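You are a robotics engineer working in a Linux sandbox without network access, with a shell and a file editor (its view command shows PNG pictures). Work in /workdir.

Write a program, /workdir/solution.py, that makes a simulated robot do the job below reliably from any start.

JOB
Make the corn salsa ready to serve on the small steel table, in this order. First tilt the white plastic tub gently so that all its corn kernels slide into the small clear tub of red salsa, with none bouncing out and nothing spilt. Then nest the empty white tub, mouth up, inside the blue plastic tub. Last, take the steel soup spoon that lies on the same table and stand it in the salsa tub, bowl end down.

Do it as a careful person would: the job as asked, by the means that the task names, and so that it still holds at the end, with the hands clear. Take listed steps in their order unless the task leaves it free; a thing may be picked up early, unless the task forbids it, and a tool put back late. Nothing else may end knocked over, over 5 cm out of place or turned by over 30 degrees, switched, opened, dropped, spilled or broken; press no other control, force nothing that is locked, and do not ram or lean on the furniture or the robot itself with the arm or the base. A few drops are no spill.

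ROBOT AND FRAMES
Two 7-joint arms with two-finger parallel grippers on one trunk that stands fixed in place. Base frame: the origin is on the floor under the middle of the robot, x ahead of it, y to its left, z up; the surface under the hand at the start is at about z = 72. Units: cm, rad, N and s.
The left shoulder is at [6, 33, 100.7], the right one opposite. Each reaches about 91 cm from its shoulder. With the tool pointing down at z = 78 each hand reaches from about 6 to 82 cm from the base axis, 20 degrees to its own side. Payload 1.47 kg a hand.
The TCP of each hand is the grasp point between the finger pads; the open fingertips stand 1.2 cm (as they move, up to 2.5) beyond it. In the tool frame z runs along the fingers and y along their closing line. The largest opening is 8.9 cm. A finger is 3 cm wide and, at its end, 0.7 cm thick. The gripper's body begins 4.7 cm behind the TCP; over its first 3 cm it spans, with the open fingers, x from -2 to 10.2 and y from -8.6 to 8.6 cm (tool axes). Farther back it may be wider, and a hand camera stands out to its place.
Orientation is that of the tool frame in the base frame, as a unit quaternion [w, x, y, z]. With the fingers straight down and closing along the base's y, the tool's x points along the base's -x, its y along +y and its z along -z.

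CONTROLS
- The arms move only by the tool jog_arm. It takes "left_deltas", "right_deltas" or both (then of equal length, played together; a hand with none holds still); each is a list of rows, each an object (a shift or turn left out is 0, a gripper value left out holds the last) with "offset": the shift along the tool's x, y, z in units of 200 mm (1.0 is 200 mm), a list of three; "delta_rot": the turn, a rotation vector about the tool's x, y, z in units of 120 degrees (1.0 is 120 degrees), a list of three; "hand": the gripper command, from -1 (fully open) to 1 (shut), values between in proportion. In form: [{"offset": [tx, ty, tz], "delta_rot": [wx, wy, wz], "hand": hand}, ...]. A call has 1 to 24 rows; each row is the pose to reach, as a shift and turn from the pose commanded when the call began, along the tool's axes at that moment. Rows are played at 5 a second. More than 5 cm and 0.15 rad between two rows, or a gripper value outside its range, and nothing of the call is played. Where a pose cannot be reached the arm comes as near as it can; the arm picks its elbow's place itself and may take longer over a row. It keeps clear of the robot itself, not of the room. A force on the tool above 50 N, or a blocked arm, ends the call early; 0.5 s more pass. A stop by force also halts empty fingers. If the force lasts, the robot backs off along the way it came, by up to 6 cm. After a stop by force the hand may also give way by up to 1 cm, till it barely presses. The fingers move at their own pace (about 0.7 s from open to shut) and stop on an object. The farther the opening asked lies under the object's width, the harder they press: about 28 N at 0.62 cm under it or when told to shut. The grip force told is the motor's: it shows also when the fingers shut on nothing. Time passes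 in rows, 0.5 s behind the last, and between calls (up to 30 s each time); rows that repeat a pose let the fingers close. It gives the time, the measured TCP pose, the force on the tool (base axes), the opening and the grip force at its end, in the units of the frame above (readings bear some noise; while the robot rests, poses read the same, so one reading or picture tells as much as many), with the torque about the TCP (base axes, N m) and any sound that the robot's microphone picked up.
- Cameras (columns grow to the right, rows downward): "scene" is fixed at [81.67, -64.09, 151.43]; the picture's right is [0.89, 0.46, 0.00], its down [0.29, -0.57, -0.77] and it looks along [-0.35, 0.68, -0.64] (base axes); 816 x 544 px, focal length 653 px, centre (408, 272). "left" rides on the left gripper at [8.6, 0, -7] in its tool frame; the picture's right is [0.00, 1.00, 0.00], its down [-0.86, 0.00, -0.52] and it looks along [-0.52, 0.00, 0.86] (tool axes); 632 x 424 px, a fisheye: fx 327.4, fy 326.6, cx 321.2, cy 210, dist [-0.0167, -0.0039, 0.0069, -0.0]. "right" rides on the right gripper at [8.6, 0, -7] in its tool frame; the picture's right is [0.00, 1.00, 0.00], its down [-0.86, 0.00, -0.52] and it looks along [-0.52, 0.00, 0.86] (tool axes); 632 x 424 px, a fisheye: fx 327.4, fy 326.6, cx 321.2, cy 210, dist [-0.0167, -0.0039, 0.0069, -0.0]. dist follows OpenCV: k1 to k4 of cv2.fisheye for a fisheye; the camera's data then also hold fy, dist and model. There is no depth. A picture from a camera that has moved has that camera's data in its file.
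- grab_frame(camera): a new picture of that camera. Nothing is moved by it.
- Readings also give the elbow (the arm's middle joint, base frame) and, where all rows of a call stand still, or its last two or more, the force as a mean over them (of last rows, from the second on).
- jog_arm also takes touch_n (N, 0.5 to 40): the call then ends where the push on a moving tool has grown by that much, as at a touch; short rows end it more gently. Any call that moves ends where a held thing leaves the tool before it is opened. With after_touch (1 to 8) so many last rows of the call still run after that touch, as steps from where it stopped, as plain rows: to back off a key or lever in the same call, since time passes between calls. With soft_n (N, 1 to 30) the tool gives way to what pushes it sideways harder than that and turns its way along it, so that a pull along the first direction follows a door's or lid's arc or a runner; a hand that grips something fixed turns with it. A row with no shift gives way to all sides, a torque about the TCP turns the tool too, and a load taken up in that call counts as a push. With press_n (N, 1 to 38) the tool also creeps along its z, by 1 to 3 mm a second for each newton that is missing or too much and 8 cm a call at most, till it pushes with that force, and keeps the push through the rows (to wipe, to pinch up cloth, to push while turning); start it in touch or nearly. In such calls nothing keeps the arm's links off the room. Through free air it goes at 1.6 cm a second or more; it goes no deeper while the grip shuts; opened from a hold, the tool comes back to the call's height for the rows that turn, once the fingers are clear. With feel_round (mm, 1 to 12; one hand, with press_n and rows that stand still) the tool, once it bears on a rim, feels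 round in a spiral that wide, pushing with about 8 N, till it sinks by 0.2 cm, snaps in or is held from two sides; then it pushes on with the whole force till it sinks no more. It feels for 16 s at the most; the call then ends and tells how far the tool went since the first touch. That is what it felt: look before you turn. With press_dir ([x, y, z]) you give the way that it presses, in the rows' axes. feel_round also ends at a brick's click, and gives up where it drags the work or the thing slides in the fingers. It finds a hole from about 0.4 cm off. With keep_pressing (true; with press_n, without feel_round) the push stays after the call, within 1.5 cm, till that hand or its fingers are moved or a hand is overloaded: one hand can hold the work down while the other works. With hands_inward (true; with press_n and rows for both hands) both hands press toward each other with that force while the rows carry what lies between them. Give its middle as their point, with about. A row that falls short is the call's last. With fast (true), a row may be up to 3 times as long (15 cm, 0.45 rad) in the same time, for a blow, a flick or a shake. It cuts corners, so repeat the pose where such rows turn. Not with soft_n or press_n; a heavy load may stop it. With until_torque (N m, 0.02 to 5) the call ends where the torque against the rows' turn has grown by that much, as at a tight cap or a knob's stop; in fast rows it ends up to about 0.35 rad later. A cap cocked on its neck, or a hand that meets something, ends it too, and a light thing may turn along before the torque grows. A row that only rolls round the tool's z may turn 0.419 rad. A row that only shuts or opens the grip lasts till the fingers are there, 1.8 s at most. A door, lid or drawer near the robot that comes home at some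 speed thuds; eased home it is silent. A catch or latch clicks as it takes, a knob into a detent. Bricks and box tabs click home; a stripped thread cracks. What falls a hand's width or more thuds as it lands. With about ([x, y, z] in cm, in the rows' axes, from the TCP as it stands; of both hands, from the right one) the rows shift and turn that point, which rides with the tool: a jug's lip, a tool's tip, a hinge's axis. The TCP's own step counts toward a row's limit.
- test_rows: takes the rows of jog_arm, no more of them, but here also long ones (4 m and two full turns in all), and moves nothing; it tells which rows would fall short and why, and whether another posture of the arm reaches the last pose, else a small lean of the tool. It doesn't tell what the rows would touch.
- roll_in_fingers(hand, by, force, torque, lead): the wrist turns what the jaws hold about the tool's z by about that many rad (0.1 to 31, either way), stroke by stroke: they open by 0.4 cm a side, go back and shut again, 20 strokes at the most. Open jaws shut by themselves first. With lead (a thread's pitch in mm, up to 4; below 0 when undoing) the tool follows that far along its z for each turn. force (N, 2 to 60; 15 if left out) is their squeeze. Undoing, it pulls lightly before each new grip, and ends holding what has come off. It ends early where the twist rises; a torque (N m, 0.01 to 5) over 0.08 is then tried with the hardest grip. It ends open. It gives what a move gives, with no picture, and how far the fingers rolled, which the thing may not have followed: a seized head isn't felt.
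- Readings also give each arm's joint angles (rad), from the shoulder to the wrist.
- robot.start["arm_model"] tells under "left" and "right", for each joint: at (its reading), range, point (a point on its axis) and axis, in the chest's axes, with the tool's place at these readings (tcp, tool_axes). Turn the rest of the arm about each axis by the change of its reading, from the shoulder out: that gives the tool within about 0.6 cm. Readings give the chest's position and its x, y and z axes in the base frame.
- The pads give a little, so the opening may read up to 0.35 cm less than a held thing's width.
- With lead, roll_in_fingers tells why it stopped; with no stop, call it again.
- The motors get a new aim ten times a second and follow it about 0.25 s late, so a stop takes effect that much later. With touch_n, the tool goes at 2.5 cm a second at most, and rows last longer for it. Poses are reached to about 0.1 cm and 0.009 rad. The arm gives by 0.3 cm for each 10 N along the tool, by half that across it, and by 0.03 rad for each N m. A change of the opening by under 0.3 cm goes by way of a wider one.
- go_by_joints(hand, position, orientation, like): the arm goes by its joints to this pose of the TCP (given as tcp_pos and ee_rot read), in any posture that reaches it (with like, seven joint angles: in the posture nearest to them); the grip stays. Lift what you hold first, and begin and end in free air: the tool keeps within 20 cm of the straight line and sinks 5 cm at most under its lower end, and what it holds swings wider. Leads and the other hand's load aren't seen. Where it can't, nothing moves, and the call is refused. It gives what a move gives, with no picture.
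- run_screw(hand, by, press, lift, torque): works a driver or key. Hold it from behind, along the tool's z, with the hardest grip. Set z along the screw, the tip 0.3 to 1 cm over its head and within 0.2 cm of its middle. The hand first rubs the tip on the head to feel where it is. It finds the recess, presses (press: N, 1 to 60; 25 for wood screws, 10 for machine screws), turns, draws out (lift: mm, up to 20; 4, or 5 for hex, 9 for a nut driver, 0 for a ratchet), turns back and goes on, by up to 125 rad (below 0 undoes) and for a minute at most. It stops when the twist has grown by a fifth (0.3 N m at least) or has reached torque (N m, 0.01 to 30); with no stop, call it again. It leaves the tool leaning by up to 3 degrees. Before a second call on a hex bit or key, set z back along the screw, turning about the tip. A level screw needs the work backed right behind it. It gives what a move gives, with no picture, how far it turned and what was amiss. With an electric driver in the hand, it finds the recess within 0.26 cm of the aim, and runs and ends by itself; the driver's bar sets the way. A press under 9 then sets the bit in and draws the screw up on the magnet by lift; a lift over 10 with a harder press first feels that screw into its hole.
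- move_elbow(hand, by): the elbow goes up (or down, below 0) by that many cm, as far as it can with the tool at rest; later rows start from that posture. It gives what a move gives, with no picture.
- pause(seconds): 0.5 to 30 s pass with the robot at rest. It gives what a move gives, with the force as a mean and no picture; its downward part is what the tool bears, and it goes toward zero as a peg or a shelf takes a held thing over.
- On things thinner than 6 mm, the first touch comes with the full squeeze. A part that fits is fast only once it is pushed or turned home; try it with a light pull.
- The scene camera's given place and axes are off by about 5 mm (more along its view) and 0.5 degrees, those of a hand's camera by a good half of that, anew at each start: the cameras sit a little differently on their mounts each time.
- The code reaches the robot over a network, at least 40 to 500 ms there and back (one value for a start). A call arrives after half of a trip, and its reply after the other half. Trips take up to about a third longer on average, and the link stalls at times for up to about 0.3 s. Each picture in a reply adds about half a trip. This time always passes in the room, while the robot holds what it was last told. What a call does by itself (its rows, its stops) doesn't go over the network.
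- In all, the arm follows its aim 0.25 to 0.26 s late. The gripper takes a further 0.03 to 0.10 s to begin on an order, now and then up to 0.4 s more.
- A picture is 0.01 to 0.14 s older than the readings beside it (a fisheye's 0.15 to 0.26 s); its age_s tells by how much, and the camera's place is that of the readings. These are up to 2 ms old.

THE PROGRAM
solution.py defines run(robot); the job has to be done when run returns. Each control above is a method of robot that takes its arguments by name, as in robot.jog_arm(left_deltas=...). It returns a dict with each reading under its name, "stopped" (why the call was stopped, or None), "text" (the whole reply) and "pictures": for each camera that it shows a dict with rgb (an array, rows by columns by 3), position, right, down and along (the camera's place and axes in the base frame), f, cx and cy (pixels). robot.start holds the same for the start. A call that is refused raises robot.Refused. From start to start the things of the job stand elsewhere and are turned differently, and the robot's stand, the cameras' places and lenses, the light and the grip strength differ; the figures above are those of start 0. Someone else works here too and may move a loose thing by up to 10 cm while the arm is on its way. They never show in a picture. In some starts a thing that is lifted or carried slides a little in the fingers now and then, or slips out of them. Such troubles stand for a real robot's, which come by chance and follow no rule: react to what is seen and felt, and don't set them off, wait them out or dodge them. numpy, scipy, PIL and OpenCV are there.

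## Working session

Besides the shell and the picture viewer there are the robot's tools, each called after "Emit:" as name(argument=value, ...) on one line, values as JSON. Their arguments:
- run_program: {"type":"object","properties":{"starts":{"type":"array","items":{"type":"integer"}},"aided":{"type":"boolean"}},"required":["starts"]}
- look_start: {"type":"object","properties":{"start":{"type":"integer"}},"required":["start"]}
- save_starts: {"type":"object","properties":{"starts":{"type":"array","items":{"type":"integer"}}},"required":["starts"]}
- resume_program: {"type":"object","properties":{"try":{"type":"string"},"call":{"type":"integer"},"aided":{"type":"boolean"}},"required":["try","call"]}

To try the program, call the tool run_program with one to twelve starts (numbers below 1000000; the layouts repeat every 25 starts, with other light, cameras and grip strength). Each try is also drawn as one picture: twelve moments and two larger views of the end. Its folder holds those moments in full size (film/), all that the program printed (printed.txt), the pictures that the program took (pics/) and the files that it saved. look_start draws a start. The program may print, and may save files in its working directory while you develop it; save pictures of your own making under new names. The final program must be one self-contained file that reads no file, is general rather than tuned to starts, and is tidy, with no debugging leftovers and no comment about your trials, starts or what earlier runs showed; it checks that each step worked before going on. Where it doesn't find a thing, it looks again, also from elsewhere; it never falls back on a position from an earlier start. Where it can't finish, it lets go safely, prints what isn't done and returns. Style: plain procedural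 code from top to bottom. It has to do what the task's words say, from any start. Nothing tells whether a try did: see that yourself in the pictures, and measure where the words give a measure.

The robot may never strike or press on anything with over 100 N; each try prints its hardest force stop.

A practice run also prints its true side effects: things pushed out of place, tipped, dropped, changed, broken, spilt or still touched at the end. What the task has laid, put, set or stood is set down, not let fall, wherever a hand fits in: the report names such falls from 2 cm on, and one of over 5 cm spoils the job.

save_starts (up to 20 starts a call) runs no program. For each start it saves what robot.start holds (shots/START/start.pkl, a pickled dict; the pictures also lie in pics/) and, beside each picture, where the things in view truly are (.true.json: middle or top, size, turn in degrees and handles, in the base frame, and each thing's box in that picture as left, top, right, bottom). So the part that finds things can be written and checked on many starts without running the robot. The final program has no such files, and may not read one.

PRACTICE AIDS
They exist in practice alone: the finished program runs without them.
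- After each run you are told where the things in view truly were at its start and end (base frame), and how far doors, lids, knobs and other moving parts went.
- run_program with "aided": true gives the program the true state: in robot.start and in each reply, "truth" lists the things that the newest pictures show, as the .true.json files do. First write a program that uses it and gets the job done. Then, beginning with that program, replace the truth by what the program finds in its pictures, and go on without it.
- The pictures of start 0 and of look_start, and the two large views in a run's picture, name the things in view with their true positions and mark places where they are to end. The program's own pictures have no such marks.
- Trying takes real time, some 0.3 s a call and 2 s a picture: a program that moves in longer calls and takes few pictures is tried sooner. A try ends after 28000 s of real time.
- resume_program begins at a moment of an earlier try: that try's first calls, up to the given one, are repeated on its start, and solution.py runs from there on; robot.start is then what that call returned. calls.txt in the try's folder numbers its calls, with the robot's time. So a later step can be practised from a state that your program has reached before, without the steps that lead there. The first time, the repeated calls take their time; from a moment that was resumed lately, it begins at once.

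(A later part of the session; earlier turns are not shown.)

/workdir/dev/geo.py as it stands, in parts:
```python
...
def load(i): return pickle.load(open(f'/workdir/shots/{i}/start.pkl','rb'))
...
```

Emit:
run_program(starts=[315,316,317,318,319,320,321,322,323,324], aided=false)

```text
start 315: the program ran to its end; ended at 212 s after 97 calls; force stops 0; side effects: none; picture: runs/051_start315/film.png
truly, at the start (base frame, cm): plastic tub middle [82.3, 34.4, 76.5], turned 143.0 degrees; salsa tub middle [56.4, 7.3, 77.1], turned -96.0 degrees; plastic tub middle [79.8, 12.2, 76.5], turned 160.0 degrees; soup spoon middle [49.9, -22.4, 72.9], turned -125.0 degrees; sealed chilli powder jar middle [26.0, 13.0, 81.5], turned 90.0 degrees; sealed napkin pack middle [42.0, 15.5, 77.0], turned 102.0 degrees; tostada middle [34.4, -2.1, 76.5], turned 30.0 degrees; tostada middle [34.8, -2.1, 75.8], turned -20.0 degrees; tostada middle [34.3, -1.6, 75.1], turned -70.0 degrees; tostada middle [34.8, -2.0, 74.4], turned -120.0 degrees; foil ball middle [51.0, 29.9, 74.3], turned 120.0 degrees; tostada middle [34.2, -2.1, 73.7], turned -170.0 degrees; tostada middle [34.9, -1.8, 73.0], turned 140.0 degrees; tostada middle [34.1, -1.9, 72.3], turned 90.0 degrees
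truly, at the end (base frame, cm): plastic tub middle [79.4, 12.4, 79.7], turned 124.0 degrees; salsa tub middle [56.4, 7.3, 77.1], turned -96.0 degrees; plastic tub middle [79.4, 12.4, 76.5], turned 164.0 degrees; soup spoon middle [57.7, 10.9, 80.6], turned -113.0 degrees; foil ball middle [51.0, 29.9, 74.3], turned 120.0 degrees; tostada middle [34.4, -2.1, 76.5], turned 30.0 degrees; tostada middle [34.8, -2.1, 75.8], turned -20.0 degrees; sealed napkin pack middle [42.0, 15.5, 77.0], turned 102.0 degrees; tostada middle [34.3, -1.6, 75.1], turned -70.0 degrees; tostada middle [34.8, -2.0, 74.4], turned -120.0 degrees; tostada middle [34.2, -2.1, 73.7], turned -170.0 degrees; tostada middle [34.9, -1.8, 73.0], turned 140.0 degrees; tortilla middle [66.3, -15.7, 72.2]; tostada middle [34.1, -1.9, 72.3], turned 90.0 degrees; sealed chilli powder jar middle [26.0, 13.0, 81.5], turned 90.0 degrees
truly, parts that move: bucket handle turns from 93 (shut) to -93 (open) degrees: 93 at the start, 93 to 93 on the way, 93 at the end
The corn is in the salsa, the white tub is in the blue one, and the spoon stands in the salsa.

start 316: the program ran to its end; ended at 299 s after 120 calls; force stops 0; side effects: none; picture: runs/051_start316/film.png
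truly, at the start (base frame, cm): plastic tub middle [84.0, 27.0, 76.5], turned -1.0 degrees; salsa tub middle [59.9, -1.5, 77.1], turned -106.0 degrees; plastic tub middle [77.8, 4.0, 76.5], turned 75.0 degrees; soup spoon middle [47.6, -29.3, 72.9], turned 21.0 degrees; tostada middle [34.4, -7.1, 76.5], turned 30.0 degrees; tostada middle [34.8, -7.0, 75.8], turned -20.0 degrees; tostada middle [34.3, -6.6, 75.1], turned -70.0 degrees; tostada middle [34.8, -7.0, 74.4], turned -120.0 degrees; tostada middle [34.2, -7.1, 73.7], turned -170.0 degrees; sealed chilli powder jar middle [26.0, 8.0, 81.5], turned 90.0 degrees; tostada middle [34.9, -6.8, 73.0], turned 140.0 degrees; tostada middle [34.1, -6.9, 72.3], turned 90.0 degrees
truly, at the end (base frame, cm): plastic tub middle [77.8, 4.1, 79.6], turned -20.0 degrees; salsa tub middle [59.9, -1.5, 77.1], turned -106.0 degrees; plastic tub middle [77.8, 4.1, 76.5], turned 75.0 degrees; soup spoon middle [61.1, 1.9, 80.4], turned -108.0 degrees; foil ball middle [51.0, 25.0, 74.3], turned 120.0 degrees; tortilla middle [66.3, -20.7, 72.2]; tostada middle [34.4, -7.1, 76.5], turned 30.0 degrees; tostada middle [34.8, -7.0, 75.8], turned -20.0 degrees; tostada middle [34.3, -6.6, 75.1], turned -70.0 degrees; tostada middle [34.8, -7.0, 74.4], turned -120.0 degrees; sealed napkin pack middle [42.0, 10.5, 77.0], turned 102.0 degrees; tostada middle [34.2, -7.1, 73.7], turned -170.0 degrees; tostada middle [34.9, -6.8, 73.0], turned 140.0 degrees; tostada middle [34.1, -6.9, 72.3], turned 90.0 degrees; sealed chilli powder jar middle [26.0, 8.0, 81.5], turned 90.0 degrees; green bucket middle [92.0, -24.0, 83.5], turned 140.0 degrees
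truly, parts that move: bucket handle turns from 93 (shut) to -93 (open) degrees: 93 at the start, 93 to 93 on the way, 93 at the end
stand_spoon: the spoon is not where it was seen
The corn is in the salsa, the white tub is in the blue one, and the spoon stands in the salsa.

start 317: the program ran to its end; ended at 235 s after 93 calls; force stops 0; side effects: none; picture: runs/051_start317/film.png
truly, at the start (base frame, cm): plastic tub middle [73.1, 29.8, 76.5], turned -38.0 degrees; salsa tub middle [58.1, -2.0, 77.1], turned -10.0 degrees; plastic tub middle [75.4, 10.8, 76.5], turned -86.0 degrees; soup spoon middle [41.2, -26.6, 72.9], turned -136.0 degrees; tostada middle [34.4, -7.1, 76.5], turned 30.0 degrees; tostada middle [34.8, -7.1, 75.8], turned -20.0 degrees; tostada middle [34.3, -6.6, 75.1], turned -70.0 degrees; sealed chilli powder jar middle [26.0, 8.0, 81.5], turned 90.0 degrees; tostada middle [34.8, -7.0, 74.4], turned -120.0 degrees; tostada middle [34.2, -7.1, 73.7], turned -170.0 degrees; tostada middle [34.9, -6.8, 73.0], turned 140.0 degrees; tostada middle [34.1, -6.9, 72.3], turned 90.0 degrees; sealed napkin pack middle [42.0, 10.5, 77.0], turned 102.0 degrees
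truly, at the end (base frame, cm): plastic tub middle [75.6, 10.7, 79.5], turned -52.0 degrees; salsa tub middle [58.1, -2.0, 77.1], turned -10.0 degrees; plastic tub middle [75.6, 10.7, 76.5], turned -83.0 degrees; soup spoon middle [59.2, 1.3, 80.3], turned -112.0 degrees; tostada middle [34.4, -7.1, 76.5], turned 30.0 degrees; tostada middle [34.8, -7.1, 75.8], turned -20.0 degrees; foil ball middle [51.0, 24.9, 74.3], turned 120.0 degrees; tortilla middle [66.3, -20.7, 72.2]; tostada middle [34.3, -6.6, 75.1], turned -70.0 degrees; tostada middle [34.8, -7.0, 74.4], turned -120.0 degrees; tostada middle [34.2, -7.1, 73.7], turned -170.0 degrees; tostada middle [34.9, -6.8, 73.0], turned 140.0 degrees; sealed napkin pack middle [42.0, 10.5, 77.0], turned 102.0 degrees; tostada middle [34.1, -6.9, 72.3], turned 90.0 degrees; sealed chilli powder jar middle [26.0, 8.0, 81.5], turned 90.0 degrees; green bucket middle [92.0, -24.0, 83.5], turned 140.0 degrees
truly, parts that move: bucket handle turns from 93 (shut) to -93 (open) degrees: 93 at the start, 93 to 93 on the way, 93 at the end
The corn is in the salsa, the white tub is in the blue one, and the spoon stands in the salsa.

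start 318: the program ran to its end; ended at 200 s after 93 calls; force stops 0; side effects: none; picture: runs/051_start318/film.png
truly, at the start (base frame, cm): plastic tub middle [87.5, 33.2, 76.5], turned -99.0 degrees; salsa tub middle [64.6, -3.1, 77.1], turned -99.0 degrees; plastic tub middle [81.6, 9.3, 76.5], turned 28.0 degrees; soup spoon middle [40.9, -21.7, 72.9], turned -174.0 degrees; tostada middle [39.4, -2.1, 76.5], turned 30.0 degrees; tostada middle [39.8, -2.1, 75.8], turned -20.0 degrees; tostada middle [39.3, -1.6, 75.1], turned -70.0 degrees; tostada middle [39.8, -2.0, 74.4], turned -120.0 degrees
truly, at the end (base frame, cm): plastic tub middle [81.6, 9.3, 79.5], turned -118.0 degrees; salsa tub middle [64.6, -3.1, 77.1], turned -99.0 degrees; plastic tub middle [81.6, 9.3, 76.5], turned 28.0 degrees; soup spoon middle [66.4, -0.1, 80.3], turned -119.0 degrees; tortilla middle [71.3, -15.7, 72.2]; foil ball middle [56.0, 29.9, 74.3], turned 120.0 degrees; sealed napkin pack middle [47.0, 15.5, 77.0], turned 102.0 degrees; tostada middle [39.4, -2.1, 76.5], turned 30.0 degrees; tostada middle [39.8, -2.1, 75.8], turned -20.0 degrees; tostada middle [39.3, -1.6, 75.1], turned -70.0 degrees; tostada middle [39.8, -2.0, 74.4], turned -120.0 degrees; tostada middle [39.2, -2.1, 73.7], turned -170.0 degrees; tostada middle [39.9, -1.8, 73.0], turned 140.0 degrees; tostada middle [39.1, -1.9, 72.3], turned 90.0 degrees; sealed chilli powder jar middle [31.0, 13.0, 81.5], turned 90.0 degrees; green bucket middle [97.0, -19.0, 83.5], turned 140.0 degrees
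truly, parts that move: bucket handle turns from 93 (shut) to -93 (open) degrees: 93 at the start, 93 to 93 on the way, 93 at the end
The corn is in the salsa, the white tub is in the blue one, and the spoon stands in the salsa.

start 319: the program ran to its end; ended at 218 s after 99 calls; force stops 0; side effects: none; picture: runs/051_start319/film.png
truly, at the start (base frame, cm): plastic tub middle [67.2, 22.8, 76.5], turned 177.0 degrees; salsa tub middle [52.5, -1.6, 77.1], turned 90.0 degrees; plastic tub middle [66.5, 6.3, 76.5], turned 6.0 degrees; soup spoon middle [32.0, -21.3, 72.9], turned -25.0 degrees; tostada middle [34.4, -2.1, 76.5], turned 30.0 degrees; tostada middle [34.8, -2.0, 75.8], turned -20.0 degrees; tostada middle [34.3, -1.6, 75.1], turned -70.0 degrees; tostada middle [34.8, -2.0, 74.4], turned -120.0 degrees; tostada middle [34.2, -2.1, 73.7], turned -170.0 degrees; tostada middle [34.9, -1.8, 73.0], turned 140.0 degrees; tostada middle [34.1, -1.9, 72.3], turned 90.0 degrees
truly, at the end (base frame, cm): plastic tub middle [66.1, 7.3, 79.4], turned 162.0 degrees; salsa tub middle [52.5, -1.6, 77.1], turned 90.0 degrees; plastic tub middle [66.1, 7.3, 76.5], turned 12.0 degrees; soup spoon middle [53.5, 1.6, 80.1], turned -110.0 degrees; tostada middle [34.4, -2.1, 76.5], turned 30.0 degrees; tostada middle [34.8, -2.0, 75.8], turned -20.0 degrees; tostada middle [34.3, -1.6, 75.1], turned -70.0 degrees; foil ball middle [51.0, 30.0, 74.3], turned 120.0 degrees; tostada middle [34.8, -2.0, 74.4], turned -120.0 degrees; tostada middle [34.2, -2.1, 73.7], turned -170.0 degrees; tostada middle [34.9, -1.8, 73.0], turned 140.0 degrees; tortilla middle [66.3, -15.7, 72.2]; sealed napkin pack middle [42.0, 15.5, 77.0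], turned 102.0 degrees; sealed chilli powder jar middle [26.0, 13.0, 81.5], turned 90.0 degrees
truly, parts that move: bucket handle turns from 93 (shut) to -93 (open) degrees: 93 at the start, 93 to 93 on the way, 93 at the end
The corn is in the salsa, the white tub is in the blue one, and the spoon stands in the salsa.

start 320: the program ran to its end; ended at 301 s after 142 calls; force stops 0; side effects: none; picture: runs/051_start320/film.png
truly, at the start (base frame, cm): plastic tub middle [69.1, 20.2, 76.5], turned 180.0 degrees; salsa tub middle [54.9, -7.4, 77.1], turned -98.0 degrees; plastic tub middle [70.1, 1.9, 76.5], turned -98.0 degrees; soup spoon middle [54.0, -24.8, 72.9], turned -90.0 degrees; sealed chilli powder jar middle [26.0, 8.0, 81.5], turned 90.0 degrees; tostada middle [34.4, -7.1, 76.5], turned 30.0 degrees; tostada middle [34.8, -7.0, 75.8], turned -20.0 degrees; tostada middle [34.3, -6.6, 75.1], turned -70.0 degrees; tostada middle [34.8, -7.0, 74.4], turned -120.0 degrees; sealed napkin pack middle [42.0, 10.5, 77.0], turned 102.0 degrees; tostada middle [34.2, -7.1, 73.7], turned -170.0 degrees; tostada middle [34.9, -6.8, 73.0], turned 140.0 degrees; tostada middle [34.1, -6.9, 72.3], turned 90.0 degrees
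truly, at the end (base frame, cm): plastic tub middle [69.9, 2.1, 79.6], turned 157.0 degrees; salsa tub middle [55.0, -7.2, 77.1], turned -100.0 degrees; plastic tub middle [69.9, 2.1, 76.5], turned -96.0 degrees; soup spoon middle [56.8, -4.1, 80.3], turned -114.0 degrees; tostada middle [34.4, -7.1, 76.5], turned 30.0 degrees; tostada middle [34.8, -7.0, 75.8], turned -20.0 degrees; foil ball middle [51.0, 25.0, 74.3], turned 120.0 degrees; tostada middle [34.3, -6.6, 75.1], turned -70.0 degrees; tostada middle [34.8, -7.0, 74.4], turned -120.0 degrees; tostada middle [34.2, -7.1, 73.7], turned -170.0 degrees; tortilla middle [66.3, -20.7, 72.2]; tostada middle [34.9, -6.8, 73.0], turned 140.0 degrees; tostada middle [34.1, -6.9, 72.3], turned 90.0 degrees; sealed napkin pack middle [42.0, 10.5, 77.0], turned 102.0 degrees; sealed chilli powder jar middle [26.0, 8.0, 81.5], turned 90.0 degrees
truly, parts that move: bucket handle turns from 93 (shut) to -93 (open) degrees: 93 at the start, 93 to 93 on the way, 93 at the end
stand_spoon: the spoon is not where it was seen
stand_spoon: the spoon is not in the fingers
The corn is in the salsa, the white tub is in the blue one, and the spoon stands in the salsa.

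start 321: the program ran to its end; ended at 205 s after 94 calls; force stops 0; side effects: none; picture: runs/051_start321/film.png
truly, at the start (base frame, cm): plastic tub middle [88.7, 24.3, 76.5], turned -88.0 degrees; salsa tub middle [54.0, -6.6, 77.1], turned -89.0 degrees; plastic tub middle [73.0, 3.9, 76.5], turned 103.0 degrees; soup spoon middle [32.0, -27.1, 72.9], turned 132.0 degrees; tostada middle [34.4, -7.1, 76.5], turned 30.0 degrees; tostada middle [34.8, -7.1, 75.8], turned -20.0 degrees; tostada middle [34.3, -6.6, 75.1], turned -70.0 degrees; tostada middle [34.8, -7.0, 74.4], turned -120.0 degrees; sealed chilli powder jar middle [26.0, 8.0, 81.5], turned 90.0 degrees; tostada middle [34.2, -7.1, 73.7], turned -170.0 degrees; tostada middle [34.9, -6.8, 73.0], turned 140.0 degrees; tostada middle [34.1, -6.9, 72.3], turned 90.0 degrees; sealed napkin pack middle [42.0, 10.5, 77.0], turned 102.0 degrees
truly, at the end (base frame, cm): plastic tub middle [72.9, 3.9, 79.6], turned -108.0 degrees; salsa tub middle [54.0, -6.6, 77.1], turned -89.0 degrees; plastic tub middle [72.9, 3.9, 76.5], turned 99.0 degrees; soup spoon middle [55.4, -3.5, 80.2], turned -118.0 degrees; tostada middle [34.4, -7.1, 76.5], turned 30.0 degrees; tostada middle [34.8, -7.1, 75.8], turned -20.0 degrees; tostada middle [34.3, -6.6, 75.1], turned -70.0 degrees; tostada middle [34.8, -7.0, 74.4], turned -120.0 degrees; foil ball middle [51.0, 24.9, 74.3], turned 120.0 degrees; tostada middle [34.2, -7.1, 73.7], turned -170.0 degrees; tostada middle [34.9, -6.8, 73.0], turned 140.0 degrees; tortilla middle [66.3, -20.7, 72.2]; tostada middle [34.1, -6.9, 72.3], turned 90.0 degrees; sealed napkin pack middle [42.0, 10.5, 77.0], turned 102.0 degrees; sealed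 chilli powder jar middle [26.0, 8.0, 81.5], turned 90.0 degrees
truly, parts that move: bucket handle turns from 93 (shut) to -93 (open) degrees: 93 at the start, 93 to 93 on the way, 93 at the end; cream pump slides from 0 (shut) to 13 (open) mm: -0 at the start, -0 to -0 on the way, -0 at the end
The corn is in the salsa, the white tub is in the blue one, and the spoon stands in the salsa.

start 322: the program ran to its end; ended at 237 s after 98 calls; force stops 0; side effects: none; picture: runs/051_start322/film.png
truly, at the start (base frame, cm): plastic tub middle [72.4, 27.1, 76.5], turned 122.0 degrees; salsa tub middle [52.9, -8.7, 77.1], turned -2.0 degrees; plastic tub middle [65.6, 6.5, 76.5], turned 161.0 degrees; soup spoon middle [28.3, -27.7, 72.9], turned 10.0 degrees; foil ball middle [51.0, 24.9, 74.3], turned 120.0 degrees; sealed napkin pack middle [42.0, 10.5, 77.0], turned 102.0 degrees; tostada middle [34.4, -7.1, 76.5], turned 30.0 degrees; tostada middle [34.8, -7.1, 75.8], turned -20.0 degrees; sealed chilli powder jar middle [26.0, 8.0, 81.5], turned 90.0 degrees; tostada middle [34.3, -6.6, 75.1], turned -70.0 degrees; tostada middle [34.8, -7.0, 74.4], turned -120.0 degrees; tostada middle [34.2, -7.1, 73.7], turned -170.0 degrees; tostada middle [34.9, -6.8, 73.0], turned 140.0 degrees; tostada middle [34.1, -6.9, 72.3], turned 90.0 degrees
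truly, at the end (base frame, cm): plastic tub middle [65.6, 6.5, 79.7], turned 97.0 degrees; salsa tub middle [52.9, -8.7, 77.1], turned -2.0 degrees; plastic tub middle [65.6, 6.5, 76.5], turned 159.0 degrees; soup spoon middle [54.7, -4.9, 80.9], turned -116.0 degrees; tostada middle [34.4, -7.1, 76.5], turned 30.0 degrees; tostada middle [34.8, -7.1, 75.8], turned -20.0 degrees; tostada middle [34.3, -6.6, 75.1], turned -70.0 degrees; tostada middle [34.8, -7.0, 74.4], turned -120.0 degrees; foil ball middle [51.0, 24.9, 74.3], turned 120.0 degrees; tostada middle [34.2, -7.1, 73.7], turned -170.0 degrees; tostada middle [34.9, -6.8, 73.0], turned 140.0 degrees; tostada middle [34.1, -6.9, 72.3], turned 90.0 degrees; tortilla middle [66.3, -20.7, 72.2]; sealed napkin pack middle [42.0, 10.5, 77.0], turned 102.0 degrees; sealed chilli powder jar middle [26.0, 8.0, 81.5], turned 90.0 degrees
The corn is in the salsa, the white tub is in the blue one, and the spoon stands in the salsa.

start 323: the program ran to its end; ended at 255 s after 120 calls; force stops 0; side effects: none; picture: runs/051_start323/film.png
truly, at the start (base frame, cm): plastic tub middle [76.8, 31.5, 76.5], turned 1.0 degrees; salsa tub middle [52.7, -5.0, 77.1], turned -97.0 degrees; plastic tub middle [77.5, 5.1, 76.5], turned 94.0 degrees; soup spoon middle [48.2, -28.6, 72.9], turned 17.0 degrees; tostada middle [34.4, -7.1, 76.5], turned 30.0 degrees; tostada middle [34.8, -7.0, 75.8], turned -20.0 degrees; tostada middle [34.3, -6.6, 75.1], turned -70.0 degrees; tostada middle [34.8, -7.0, 74.4], turned -120.0 degrees; sealed chilli powder jar middle [26.0, 8.0, 81.5], turned 90.0 degrees; tostada middle [34.2, -7.1, 73.7], turned -170.0 degrees; tostada middle [34.9,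 -6.8, 73.0], turned 140.0 degrees; tostada middle [34.1, -6.9, 72.3], turned 90.0 degrees; sealed napkin pack middle [42.0, 10.5, 77.0], turned 102.0 degrees
truly, at the end (base frame, cm): plastic tub middle [77.4, 5.0, 79.7], turned -26.0 degrees; salsa tub middle [52.7, -5.0, 77.1], turned -97.0 degrees; plastic tub middle [77.4, 5.0, 76.5], turned 91.0 degrees; soup spoon middle [54.1, -1.7, 80.4], turned -106.0 degrees; tostada middle [34.4, -7.1, 76.5], turned 30.0 degrees; tostada middle [34.8, -7.0, 75.8], turned -20.0 degrees; tostada middle [34.3, -6.6, 75.1], turned -70.0 degrees; tostada middle [34.8, -7.0, 74.4], turned -120.0 degrees; tostada middle [34.2, -7.1, 73.7], turned -170.0 degrees; foil ball middle [51.0, 25.0, 74.3], turned 120.0 degrees; tostada middle [34.9, -6.8, 73.0], turned 140.0 degrees; tostada middle [34.1, -6.9, 72.3], turned 90.0 degrees; tortilla middle [66.3, -20.7, 72.2]; sealed napkin pack middle [42.0, 10.5, 77.0], turned 102.0 degrees; sealed chilli powder jar middle [26.0, 8.0, 81.5], turned 90.0 degrees
truly, parts that move: bucket handle turns from 93 (shut) to -93 (open) degrees: 93 at the start, 93 to 93 on the way, 93 at the end
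stand_spoon: the spoon is not where it was seen
The corn is in the salsa, the white tub is in the blue one, and the spoon stands in the salsa.

start 324: the program ran to its end; ended at 204 s after 93 calls; force stops 0; side effects: none; picture: runs/051_start324/film.png
truly, at the start (base frame, cm): plastic tub middle [70.6, 23.2, 76.5], turned -149.0 degrees; salsa tub middle [56.5, -13.4, 77.1], turned 85.0 degrees; plastic tub middle [74.1, 1.5, 76.5], turned 0.0 degrees; soup spoon middle [36.5, -32.7, 72.9], turned 177.0 degrees; tostada middle [34.5, -12.1, 76.5], turned 30.0 degrees; tostada middle [34.8, -12.0, 75.8], turned -20.0 degrees; tostada middle [34.3, -11.6, 75.1], turned -70.0 degrees; sealed chilli powder jar middle [26.0, 3.0, 81.5], turned 90.0 degrees; tostada middle [34.8, -12.0, 74.4], turned -120.0 degrees; tostada middle [34.2, -12.1, 73.7], turned -170.0 degrees; tostada middle [34.9, -11.8, 73.0], turned 140.0 degrees; tostada middle [34.1, -11.9, 72.3], turned 90.0 degrees; sealed napkin pack middle [42.0, 5.5, 77.0], turned 102.0 degrees
truly, at the end (base frame, cm): plastic tub middle [73.7, 1.7, 79.7], turned -161.0 degrees; salsa tub middle [56.5, -13.4, 77.1], turned 85.0 degrees; plastic tub middle [73.7, 1.7, 76.5], turned 5.0 degrees; soup spoon middle [58.5, -10.5, 80.3], turned -125.0 degrees; tostada middle [34.5, -12.1, 76.5], turned 30.0 degrees; tostada middle [34.8, -12.0, 75.8], turned -20.0 degrees; tostada middle [34.3, -11.6, 75.1], turned -70.0 degrees; tostada middle [34.8, -12.0, 74.4], turned -120.0 degrees; tortilla middle [66.3, -25.7, 72.2]; tostada middle [34.2, -12.1, 73.7], turned -170.0 degrees; foil ball middle [51.0, 20.0, 74.3], turned 120.0 degrees; tostada middle [34.9, -11.8, 73.0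], turned 140.0 degrees; tostada middle [34.1, -11.9, 72.3], turned 90.0 degrees; sealed napkin pack middle [42.0, 5.5, 77.0], turned 102.0 degrees; sealed chilli powder jar middle [26.0, 3.0, 81.5], turned 90.0 degrees
truly, parts that move: bucket handle turns from 93 (shut) to -93 (open) degrees: 93 at the start, 93 to 93 on the way, 93 at the end
The corn is in the salsa, the white tub is in the blue one, and the spoon stands in the salsa.
```

```bash
cd /workdir; python3 dev/stray.py runs/051_*; ls runs/051_start320 runs/051_start320/film; cut -c1-150 runs/051_start320/calls.txt | tail -75 | head -70
```

```text
051_start315 0.30@(45,-28)#087_r 0.24@(43,-31)#103_r
051_start316 0.26@(51,-28)#078_l 0.17@(46,-30)#133_r
051_start317 0.17@(30,5)#083_r 0.13@(87,-12)#111_r
051_start318 0.17@(76,15)#114_r 0.13@(75,7)#114_r
051_start319 0.18@(86,-8)#072_l 0.14@(28,9)#072_l
051_start320 0.60@(53,-34)#099_r 0.32@(49,-26)#110_r
051_start321 0.17@(87,-12)#063_l 0.16@(45,-4)#068_l
051_start322 0.27@(38,10)#122_r 0.21@(29,5)#067_l
051_start323 0.23@(52,-28)#076_l 0.21@(29,5)#109_r
051_start324 0.19@(28,-0)#087_r 0.17@(87,-18)#063_l
runs/051_start320:
calls.txt
film
film.png
pics
printed.txt
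solution.py

runs/051_start320/film:
00_0s.png
01_18s.png
02_35s.png
03_67s.png
04_86s.png
05_105s.png
06_125s.png
07_152s.png
08_181s.png
09_226s.png
10_268s.png
11_301s.png
68 156.9 s grab_frame
69 160.7 s jog_arm
70 162.5 s jog_arm
71 162.7 s test_rows
72 162.8 s test_rows
73 168.3 s jog_arm
74 169.7 s jog_arm
75 169.8 s grab_frame
76 173.2 s jog_arm
77 173.4 s grab_frame
78 176.4 s jog_arm
79 176.5 s grab_frame
80 180.8 s jog_arm
81 182.6 s jog_arm
82 186.9 s jog_arm
83 187.0 s grab_frame
84 188.7 s jog_arm
85 188.9 s grab_frame
86 192.1 s jog_arm
87 192.2 s grab_frame
88 196.9 s jog_arm
89 197.1 s grab_frame
90 201.2 s jog_arm
91 203.0 s jog_arm
92 203.2 s test_rows
93 203.3 s test_rows
94 208.8 s jog_arm
95 210.1 s jog_arm
96 210.2 s grab_frame
97 213.6 s jog_arm
98 213.8 s grab_frame
99 216.9 s jog_arm
100 217.1 s grab_frame
101 220.3 s jog_arm
102 222.2 s jog_arm
103 224.7 s jog_arm
104 226.1 s jog_arm
105 228.0 s jog_arm
106 231.2 s jog_arm
107 233.3 s jog_arm
108 237.5 s jog_arm
109 237.6 s grab_frame
110 239.4 s jog_arm
111 239.6 s grab_frame
112 242.7 s jog_arm
113 242.8 s grab_frame
114 247.6 s jog_arm
115 247.7 s grab_frame
116 251.5 s jog_arm
117 253.5 s jog_arm
118 253.7 s test_rows
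119 253.8 s test_rows
120 259.4 s jog_arm
121 260.9 s jog_arm
122 261.0 s grab_frame
123 264.4 s jog_arm
124 264.6 s grab_frame
125 267.7 s jog_arm
126 267.9 s grab_frame
127 271.1 s jog_arm
128 272.9 s jog_arm
129 275.8 s jog_arm
130 278.0 s jog_arm
131 280.5 s jog_arm
132 280.6 s grab_frame
133 282.2 s jog_arm
134 282.3 s grab_frame
135 285.4 s jog_arm
136 289.8 s jog_arm
137 294.2 s jog_arm
```

View /tmp/a.png

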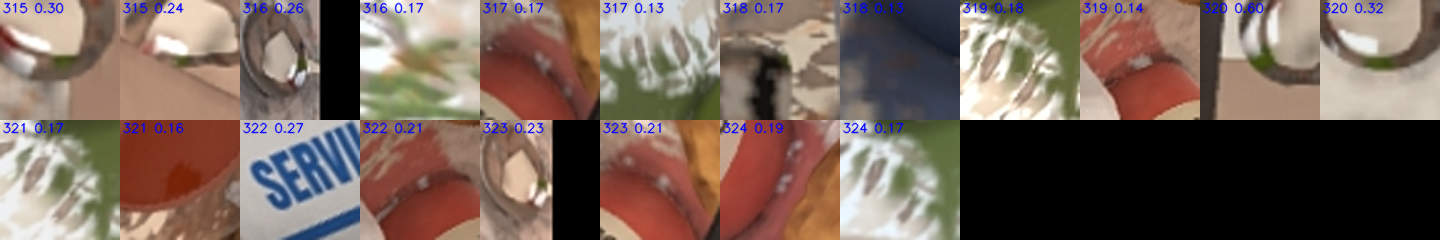

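View /workdir/runs/051_start320/film.png

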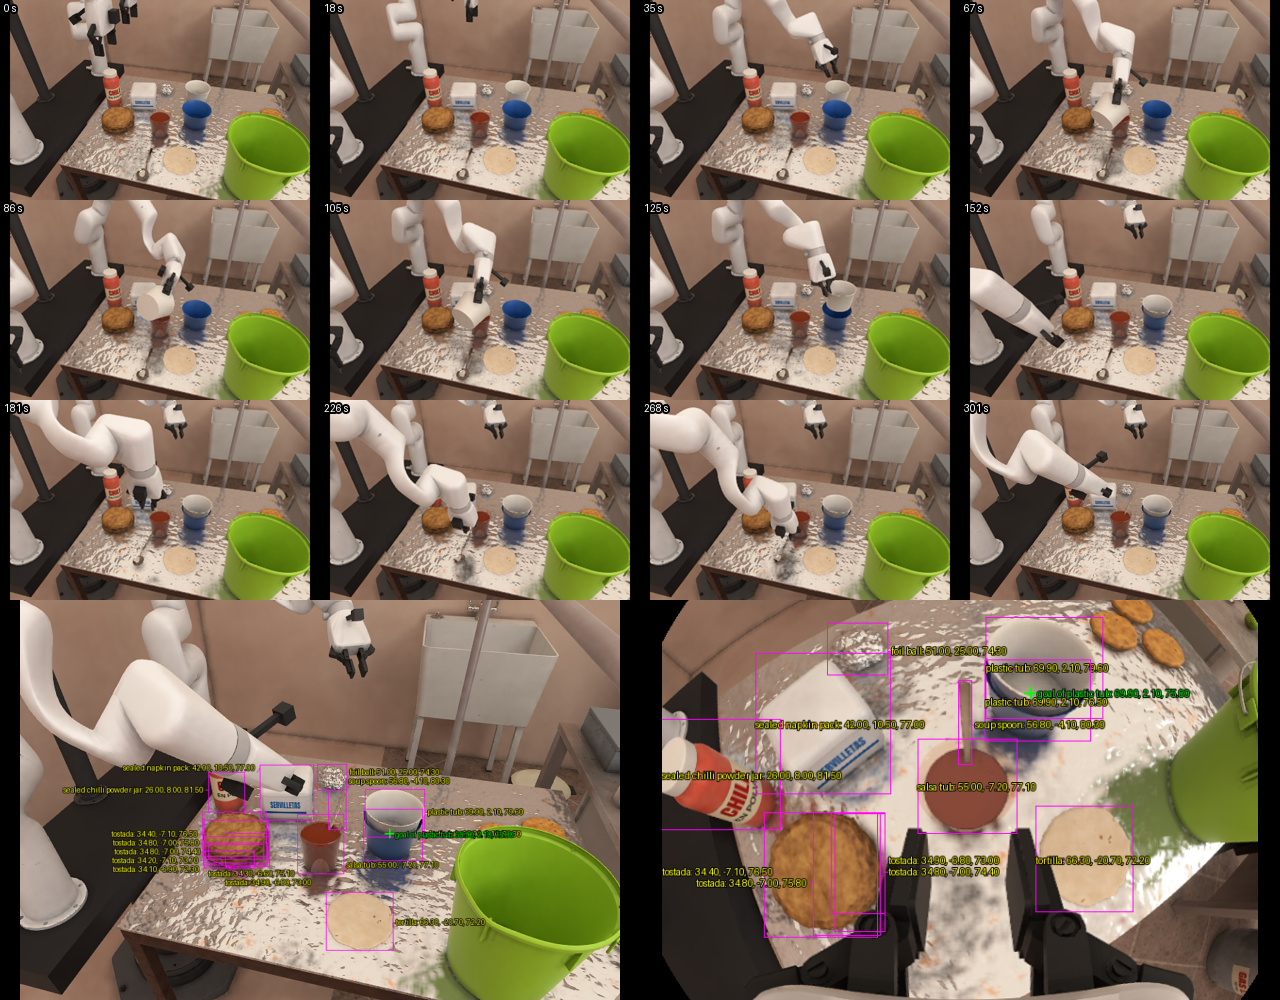

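```bash
cd /workdir; for s in 320 316 323; do ls runs/051_start$s/pics/*right.png | xargs -n1 basename | tr '\n' ' '; echo; done; python3 - <<'E'
import glob,cv2,numpy as np,json
rows=[]
for s in (320,316,323):
    F=sorted(glob.glob(f'runs/051_start{s}/pics/*right.png'))
    P=[json.load(open(f.replace('.png','.json'))) for f in F]
    for f,p in zip(F,P): print(s,f[-13:-10],np.round(p['position'],1),np.round(p['along'],2),end=' | ')
    print()
E
```

```text
000_right.png 007_right.png 083_right.png 085_right.png 088_right.png 090_right.png 099_right.png 101_right.png 103_right.png 108_right.png 110_right.png 113_right.png 115_right.png 123_right.png 125_right.png 128_right.png 138_right.png 141_right.png 143_right.png 145_right.png 153_right.png 155_right.png 158_right.png 164_right.png 167_right.png 171_right.png 176_right.png 
000_right.png 008_right.png 083_right.png 085_right.png 088_right.png 090_right.png 100_right.png 102_right.png 105_right.png 112_right.png 114_right.png 116_right.png 119_right.png 128_right.png 131_right.png 133_right.png 141_right.png 143_right.png 148_right.png 152_right.png 
000_right.png 007_right.png 081_right.png 083_right.png 085_right.png 088_right.png 097_right.png 100_right.png 102_right.png 109_right.png 111_right.png 114_right.png 116_right.png 125_right.png 128_right.png 130_right.png 138_right.png 140_right.png 145_right.png 149_right.png 
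320 000 [ 28.6 -12.1 120.3] [ 0.52  0.   -0.86] | 320 007 [ 51.4 -26.  109.8] [-0.16 -0.   -0.99] | 320 083 [ 50.5 -20.1 103.2] [-0.28 -0.   -0.96] | 320 085 [ 46.9 -27.  100.2] [-0.11 -0.   -0.99] | 320 088 [ 40.6 -28.2 101.9] [-0.06 -0.08 -0.99] | 320 090 [ 42.1 -26.1 103.6] [-0.14  0.14 -0.98] | 320 099 [ 54.  -14.7  97.9] [ 0.01 -0.28 -0.96] | 320 101 [ 53.8 -14.4  91.8] [ 0.   -0.28 -0.96] | 320 103 [ 53.7 -14.6  86.4] [ 0.   -0.28 -0.96] | 320 108 [ 50.4 -20.2 103.1] [-0.28  0.   -0.96] | 320 110 [ 46.9 -27.  100. ] [-0.11 -0.   -0.99] | 320 113 [ 40.8 -28.1 102. ] [-0.06 -0.09 -0.99] | 320 115 [ 42.3 -26.  103.6] [-0.14  0.13 -0.98] | 320 123 [51.8 -9.4 98.1] [-0.02 -0.28 -0.96] | 320 125 [51.8 -9.8 91.8] [-0.02 -0.28 -0.96] | 320 128 [51.9 -9.6 86.3] [-0.03 -0.28 -0.96] | 320 138 [ 50.4 -20.  103. ] [-0.28 -0.   -0.96] | 320 141 [ 47.  -27.1 100.1] [-0.11  0.   -0.99] | 320 143 [ 40.7 -28.  102.1] [-0.06 -0.09 -0.99] | 320 145 [ 42.1 -26.  103.7] [-0.14  0.13 -0.98] | 320 153 [51.2 -8.5 98.2] [-0.01 -0.28 -0.96] | 320 155 [50.8 -9.5 91.8] [ 0.   -0.28 -0.96] | 320 158 [51.2 -8.6 86.3] [-0.   -0.28 -0.96] | 320 164 [ 52.2 -13.  111.3] [ 0.07  0.14 -0.99] | 320 167 [ 53.6 -10.  106.7] [ 0.07  0.14 -0.99] | 320 171 [ 52.1 -12.4  93.2] [ 0.4   0.76 -0.51] | 320 176 [ 51.1 -15.1 111.4] [ 0.11  0.22 -0.97] | 
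316 000 [ 27.3 -15.7 123.4] [ 0.52 -0.   -0.86] | 316 008 [ 51.3 -26.1 109.8] [-0.16 -0.   -0.99] | 316 083 [ 50.5 -20.1 103. ] [-0.28  0.   -0.96] | 316 085 [ 46.9 -27.  100.1] [-0.11  0.   -0.99] | 316 088 [ 40.8 -28.  102.1] [-0.06 -0.09 -0.99] | 316 090 [ 42.  -26.1 103.6] [-0.13  0.13 -0.98] | 316 100 [ 35.2 -34.2  94.5] [ 0.61  0.23 -0.75] | 316 102 [ 35.  -34.3  88.1] [ 0.61  0.23 -0.75] | 316 105 [ 35.  -34.3  82.7] [ 0.62  0.24 -0.75] | 316 112 [ 50.6 -20.1 103. ] [-0.28 -0.   -0.96] | 316 114 [ 46.8 -27.  100.1] [-0.1  -0.   -0.99] | 316 116 [ 40.9 -28.1 102.1] [-0.06 -0.09 -0.99] | 316 119 [ 42.1 -26.1 103.6] [-0.14  0.13 -0.98] | 316 128 [ 32.8 -30.4  94.5] [ 0.6   0.26 -0.75] | 316 131 [ 32.5 -30.5  88.1] [ 0.6   0.26 -0.75] | 316 133 [ 32.6 -30.5  82.6] [ 0.61  0.26 -0.75] | 316 141 [ 57.6  -7.3 111.1] [ 0.06  0.14 -0.99] | 316 143 [ 58.8  -4.2 106.7] [ 0.06  0.13 -0.99] | 316 148 [59.3 -3.  96.1] [ 0.24  0.52 -0.82] | 316 152 [ 56.1  -9.4 111.4] [ 0.1   0.21 -0.97] | 
323 000 [ 29.3  -9.5 117.4] [ 0.52 -0.   -0.86] | 323 007 [ 51.3 -26.1 109.8] [-0.16  0.   -0.99] | 323 081 [ 50.6 -20.  103. ] [-0.28 -0.   -0.96] | 323 083 [ 46.7 -27.  100.1] [-0.1  -0.   -0.99] | 323 085 [ 40.7 -28.2 102. ] [-0.06 -0.09 -0.99] | 323 088 [ 42.1 -26.  103.6] [-0.14  0.14 -0.98] | 323 097 [ 35.4 -32.6  94.3] [ 0.63  0.2  -0.75] | 323 100 [ 35.2 -32.8  88.2] [ 0.63  0.19 -0.75] | 323 102 [ 35.  -32.8  82.6] [ 0.63  0.19 -0.75] | 323 109 [ 50.5 -20.  103.2] [-0.28  0.   -0.96] | 323 111 [ 46.8 -27.1  99.9] [-0.11 -0.   -0.99] | 323 114 [ 40.7 -28.  102.1] [-0.05 -0.09 -0.99] | 323 116 [ 42.  -26.1 103.7] [-0.14  0.13 -0.98] | 323 125 [ 35.  -25.7  94.1] [ 0.62  0.24 -0.75] | 323 128 [ 34.8 -25.8  88.1] [ 0.61  0.24 -0.75] | 323 130 [ 34.9 -25.4  82.7] [ 0.62  0.22 -0.75] | 323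 138 [ 50.2 -11.  111.1] [ 0.06  0.14 -0.99] | 323 140 [ 51.3  -7.6 106.8] [ 0.06  0.14 -0.99] | 323 145 [52.  -6.6 95.6] [ 0.23  0.52 -0.82] | 323 149 [ 48.9 -13.1 111.3] [ 0.1   0.21 -0.97] | 
```

```bash
cd /workdir; python3 - <<'E'
import cv2,numpy as np
L=[(320,'101'),(320,'103'),(320,'158'),(316,'102'),(316,'105'),(316,'133'),(323,'100'),(323,'102'),(323,'130')]
ims=[]
for s,n in L:
    im=cv2.resize(cv2.imread(f'runs/051_start{s}/pics/{n}_right.png'),(474,318)); cv2.putText(im,f'{s} {n}',(5,20),0,.6,(255,0,0),2); ims.append(im)
cv2.imwrite('/tmp/a.png',np.vstack([np.hstack(ims[i:i+3]) for i in (0,3,6)]))
E
```

```text
(no output)
```

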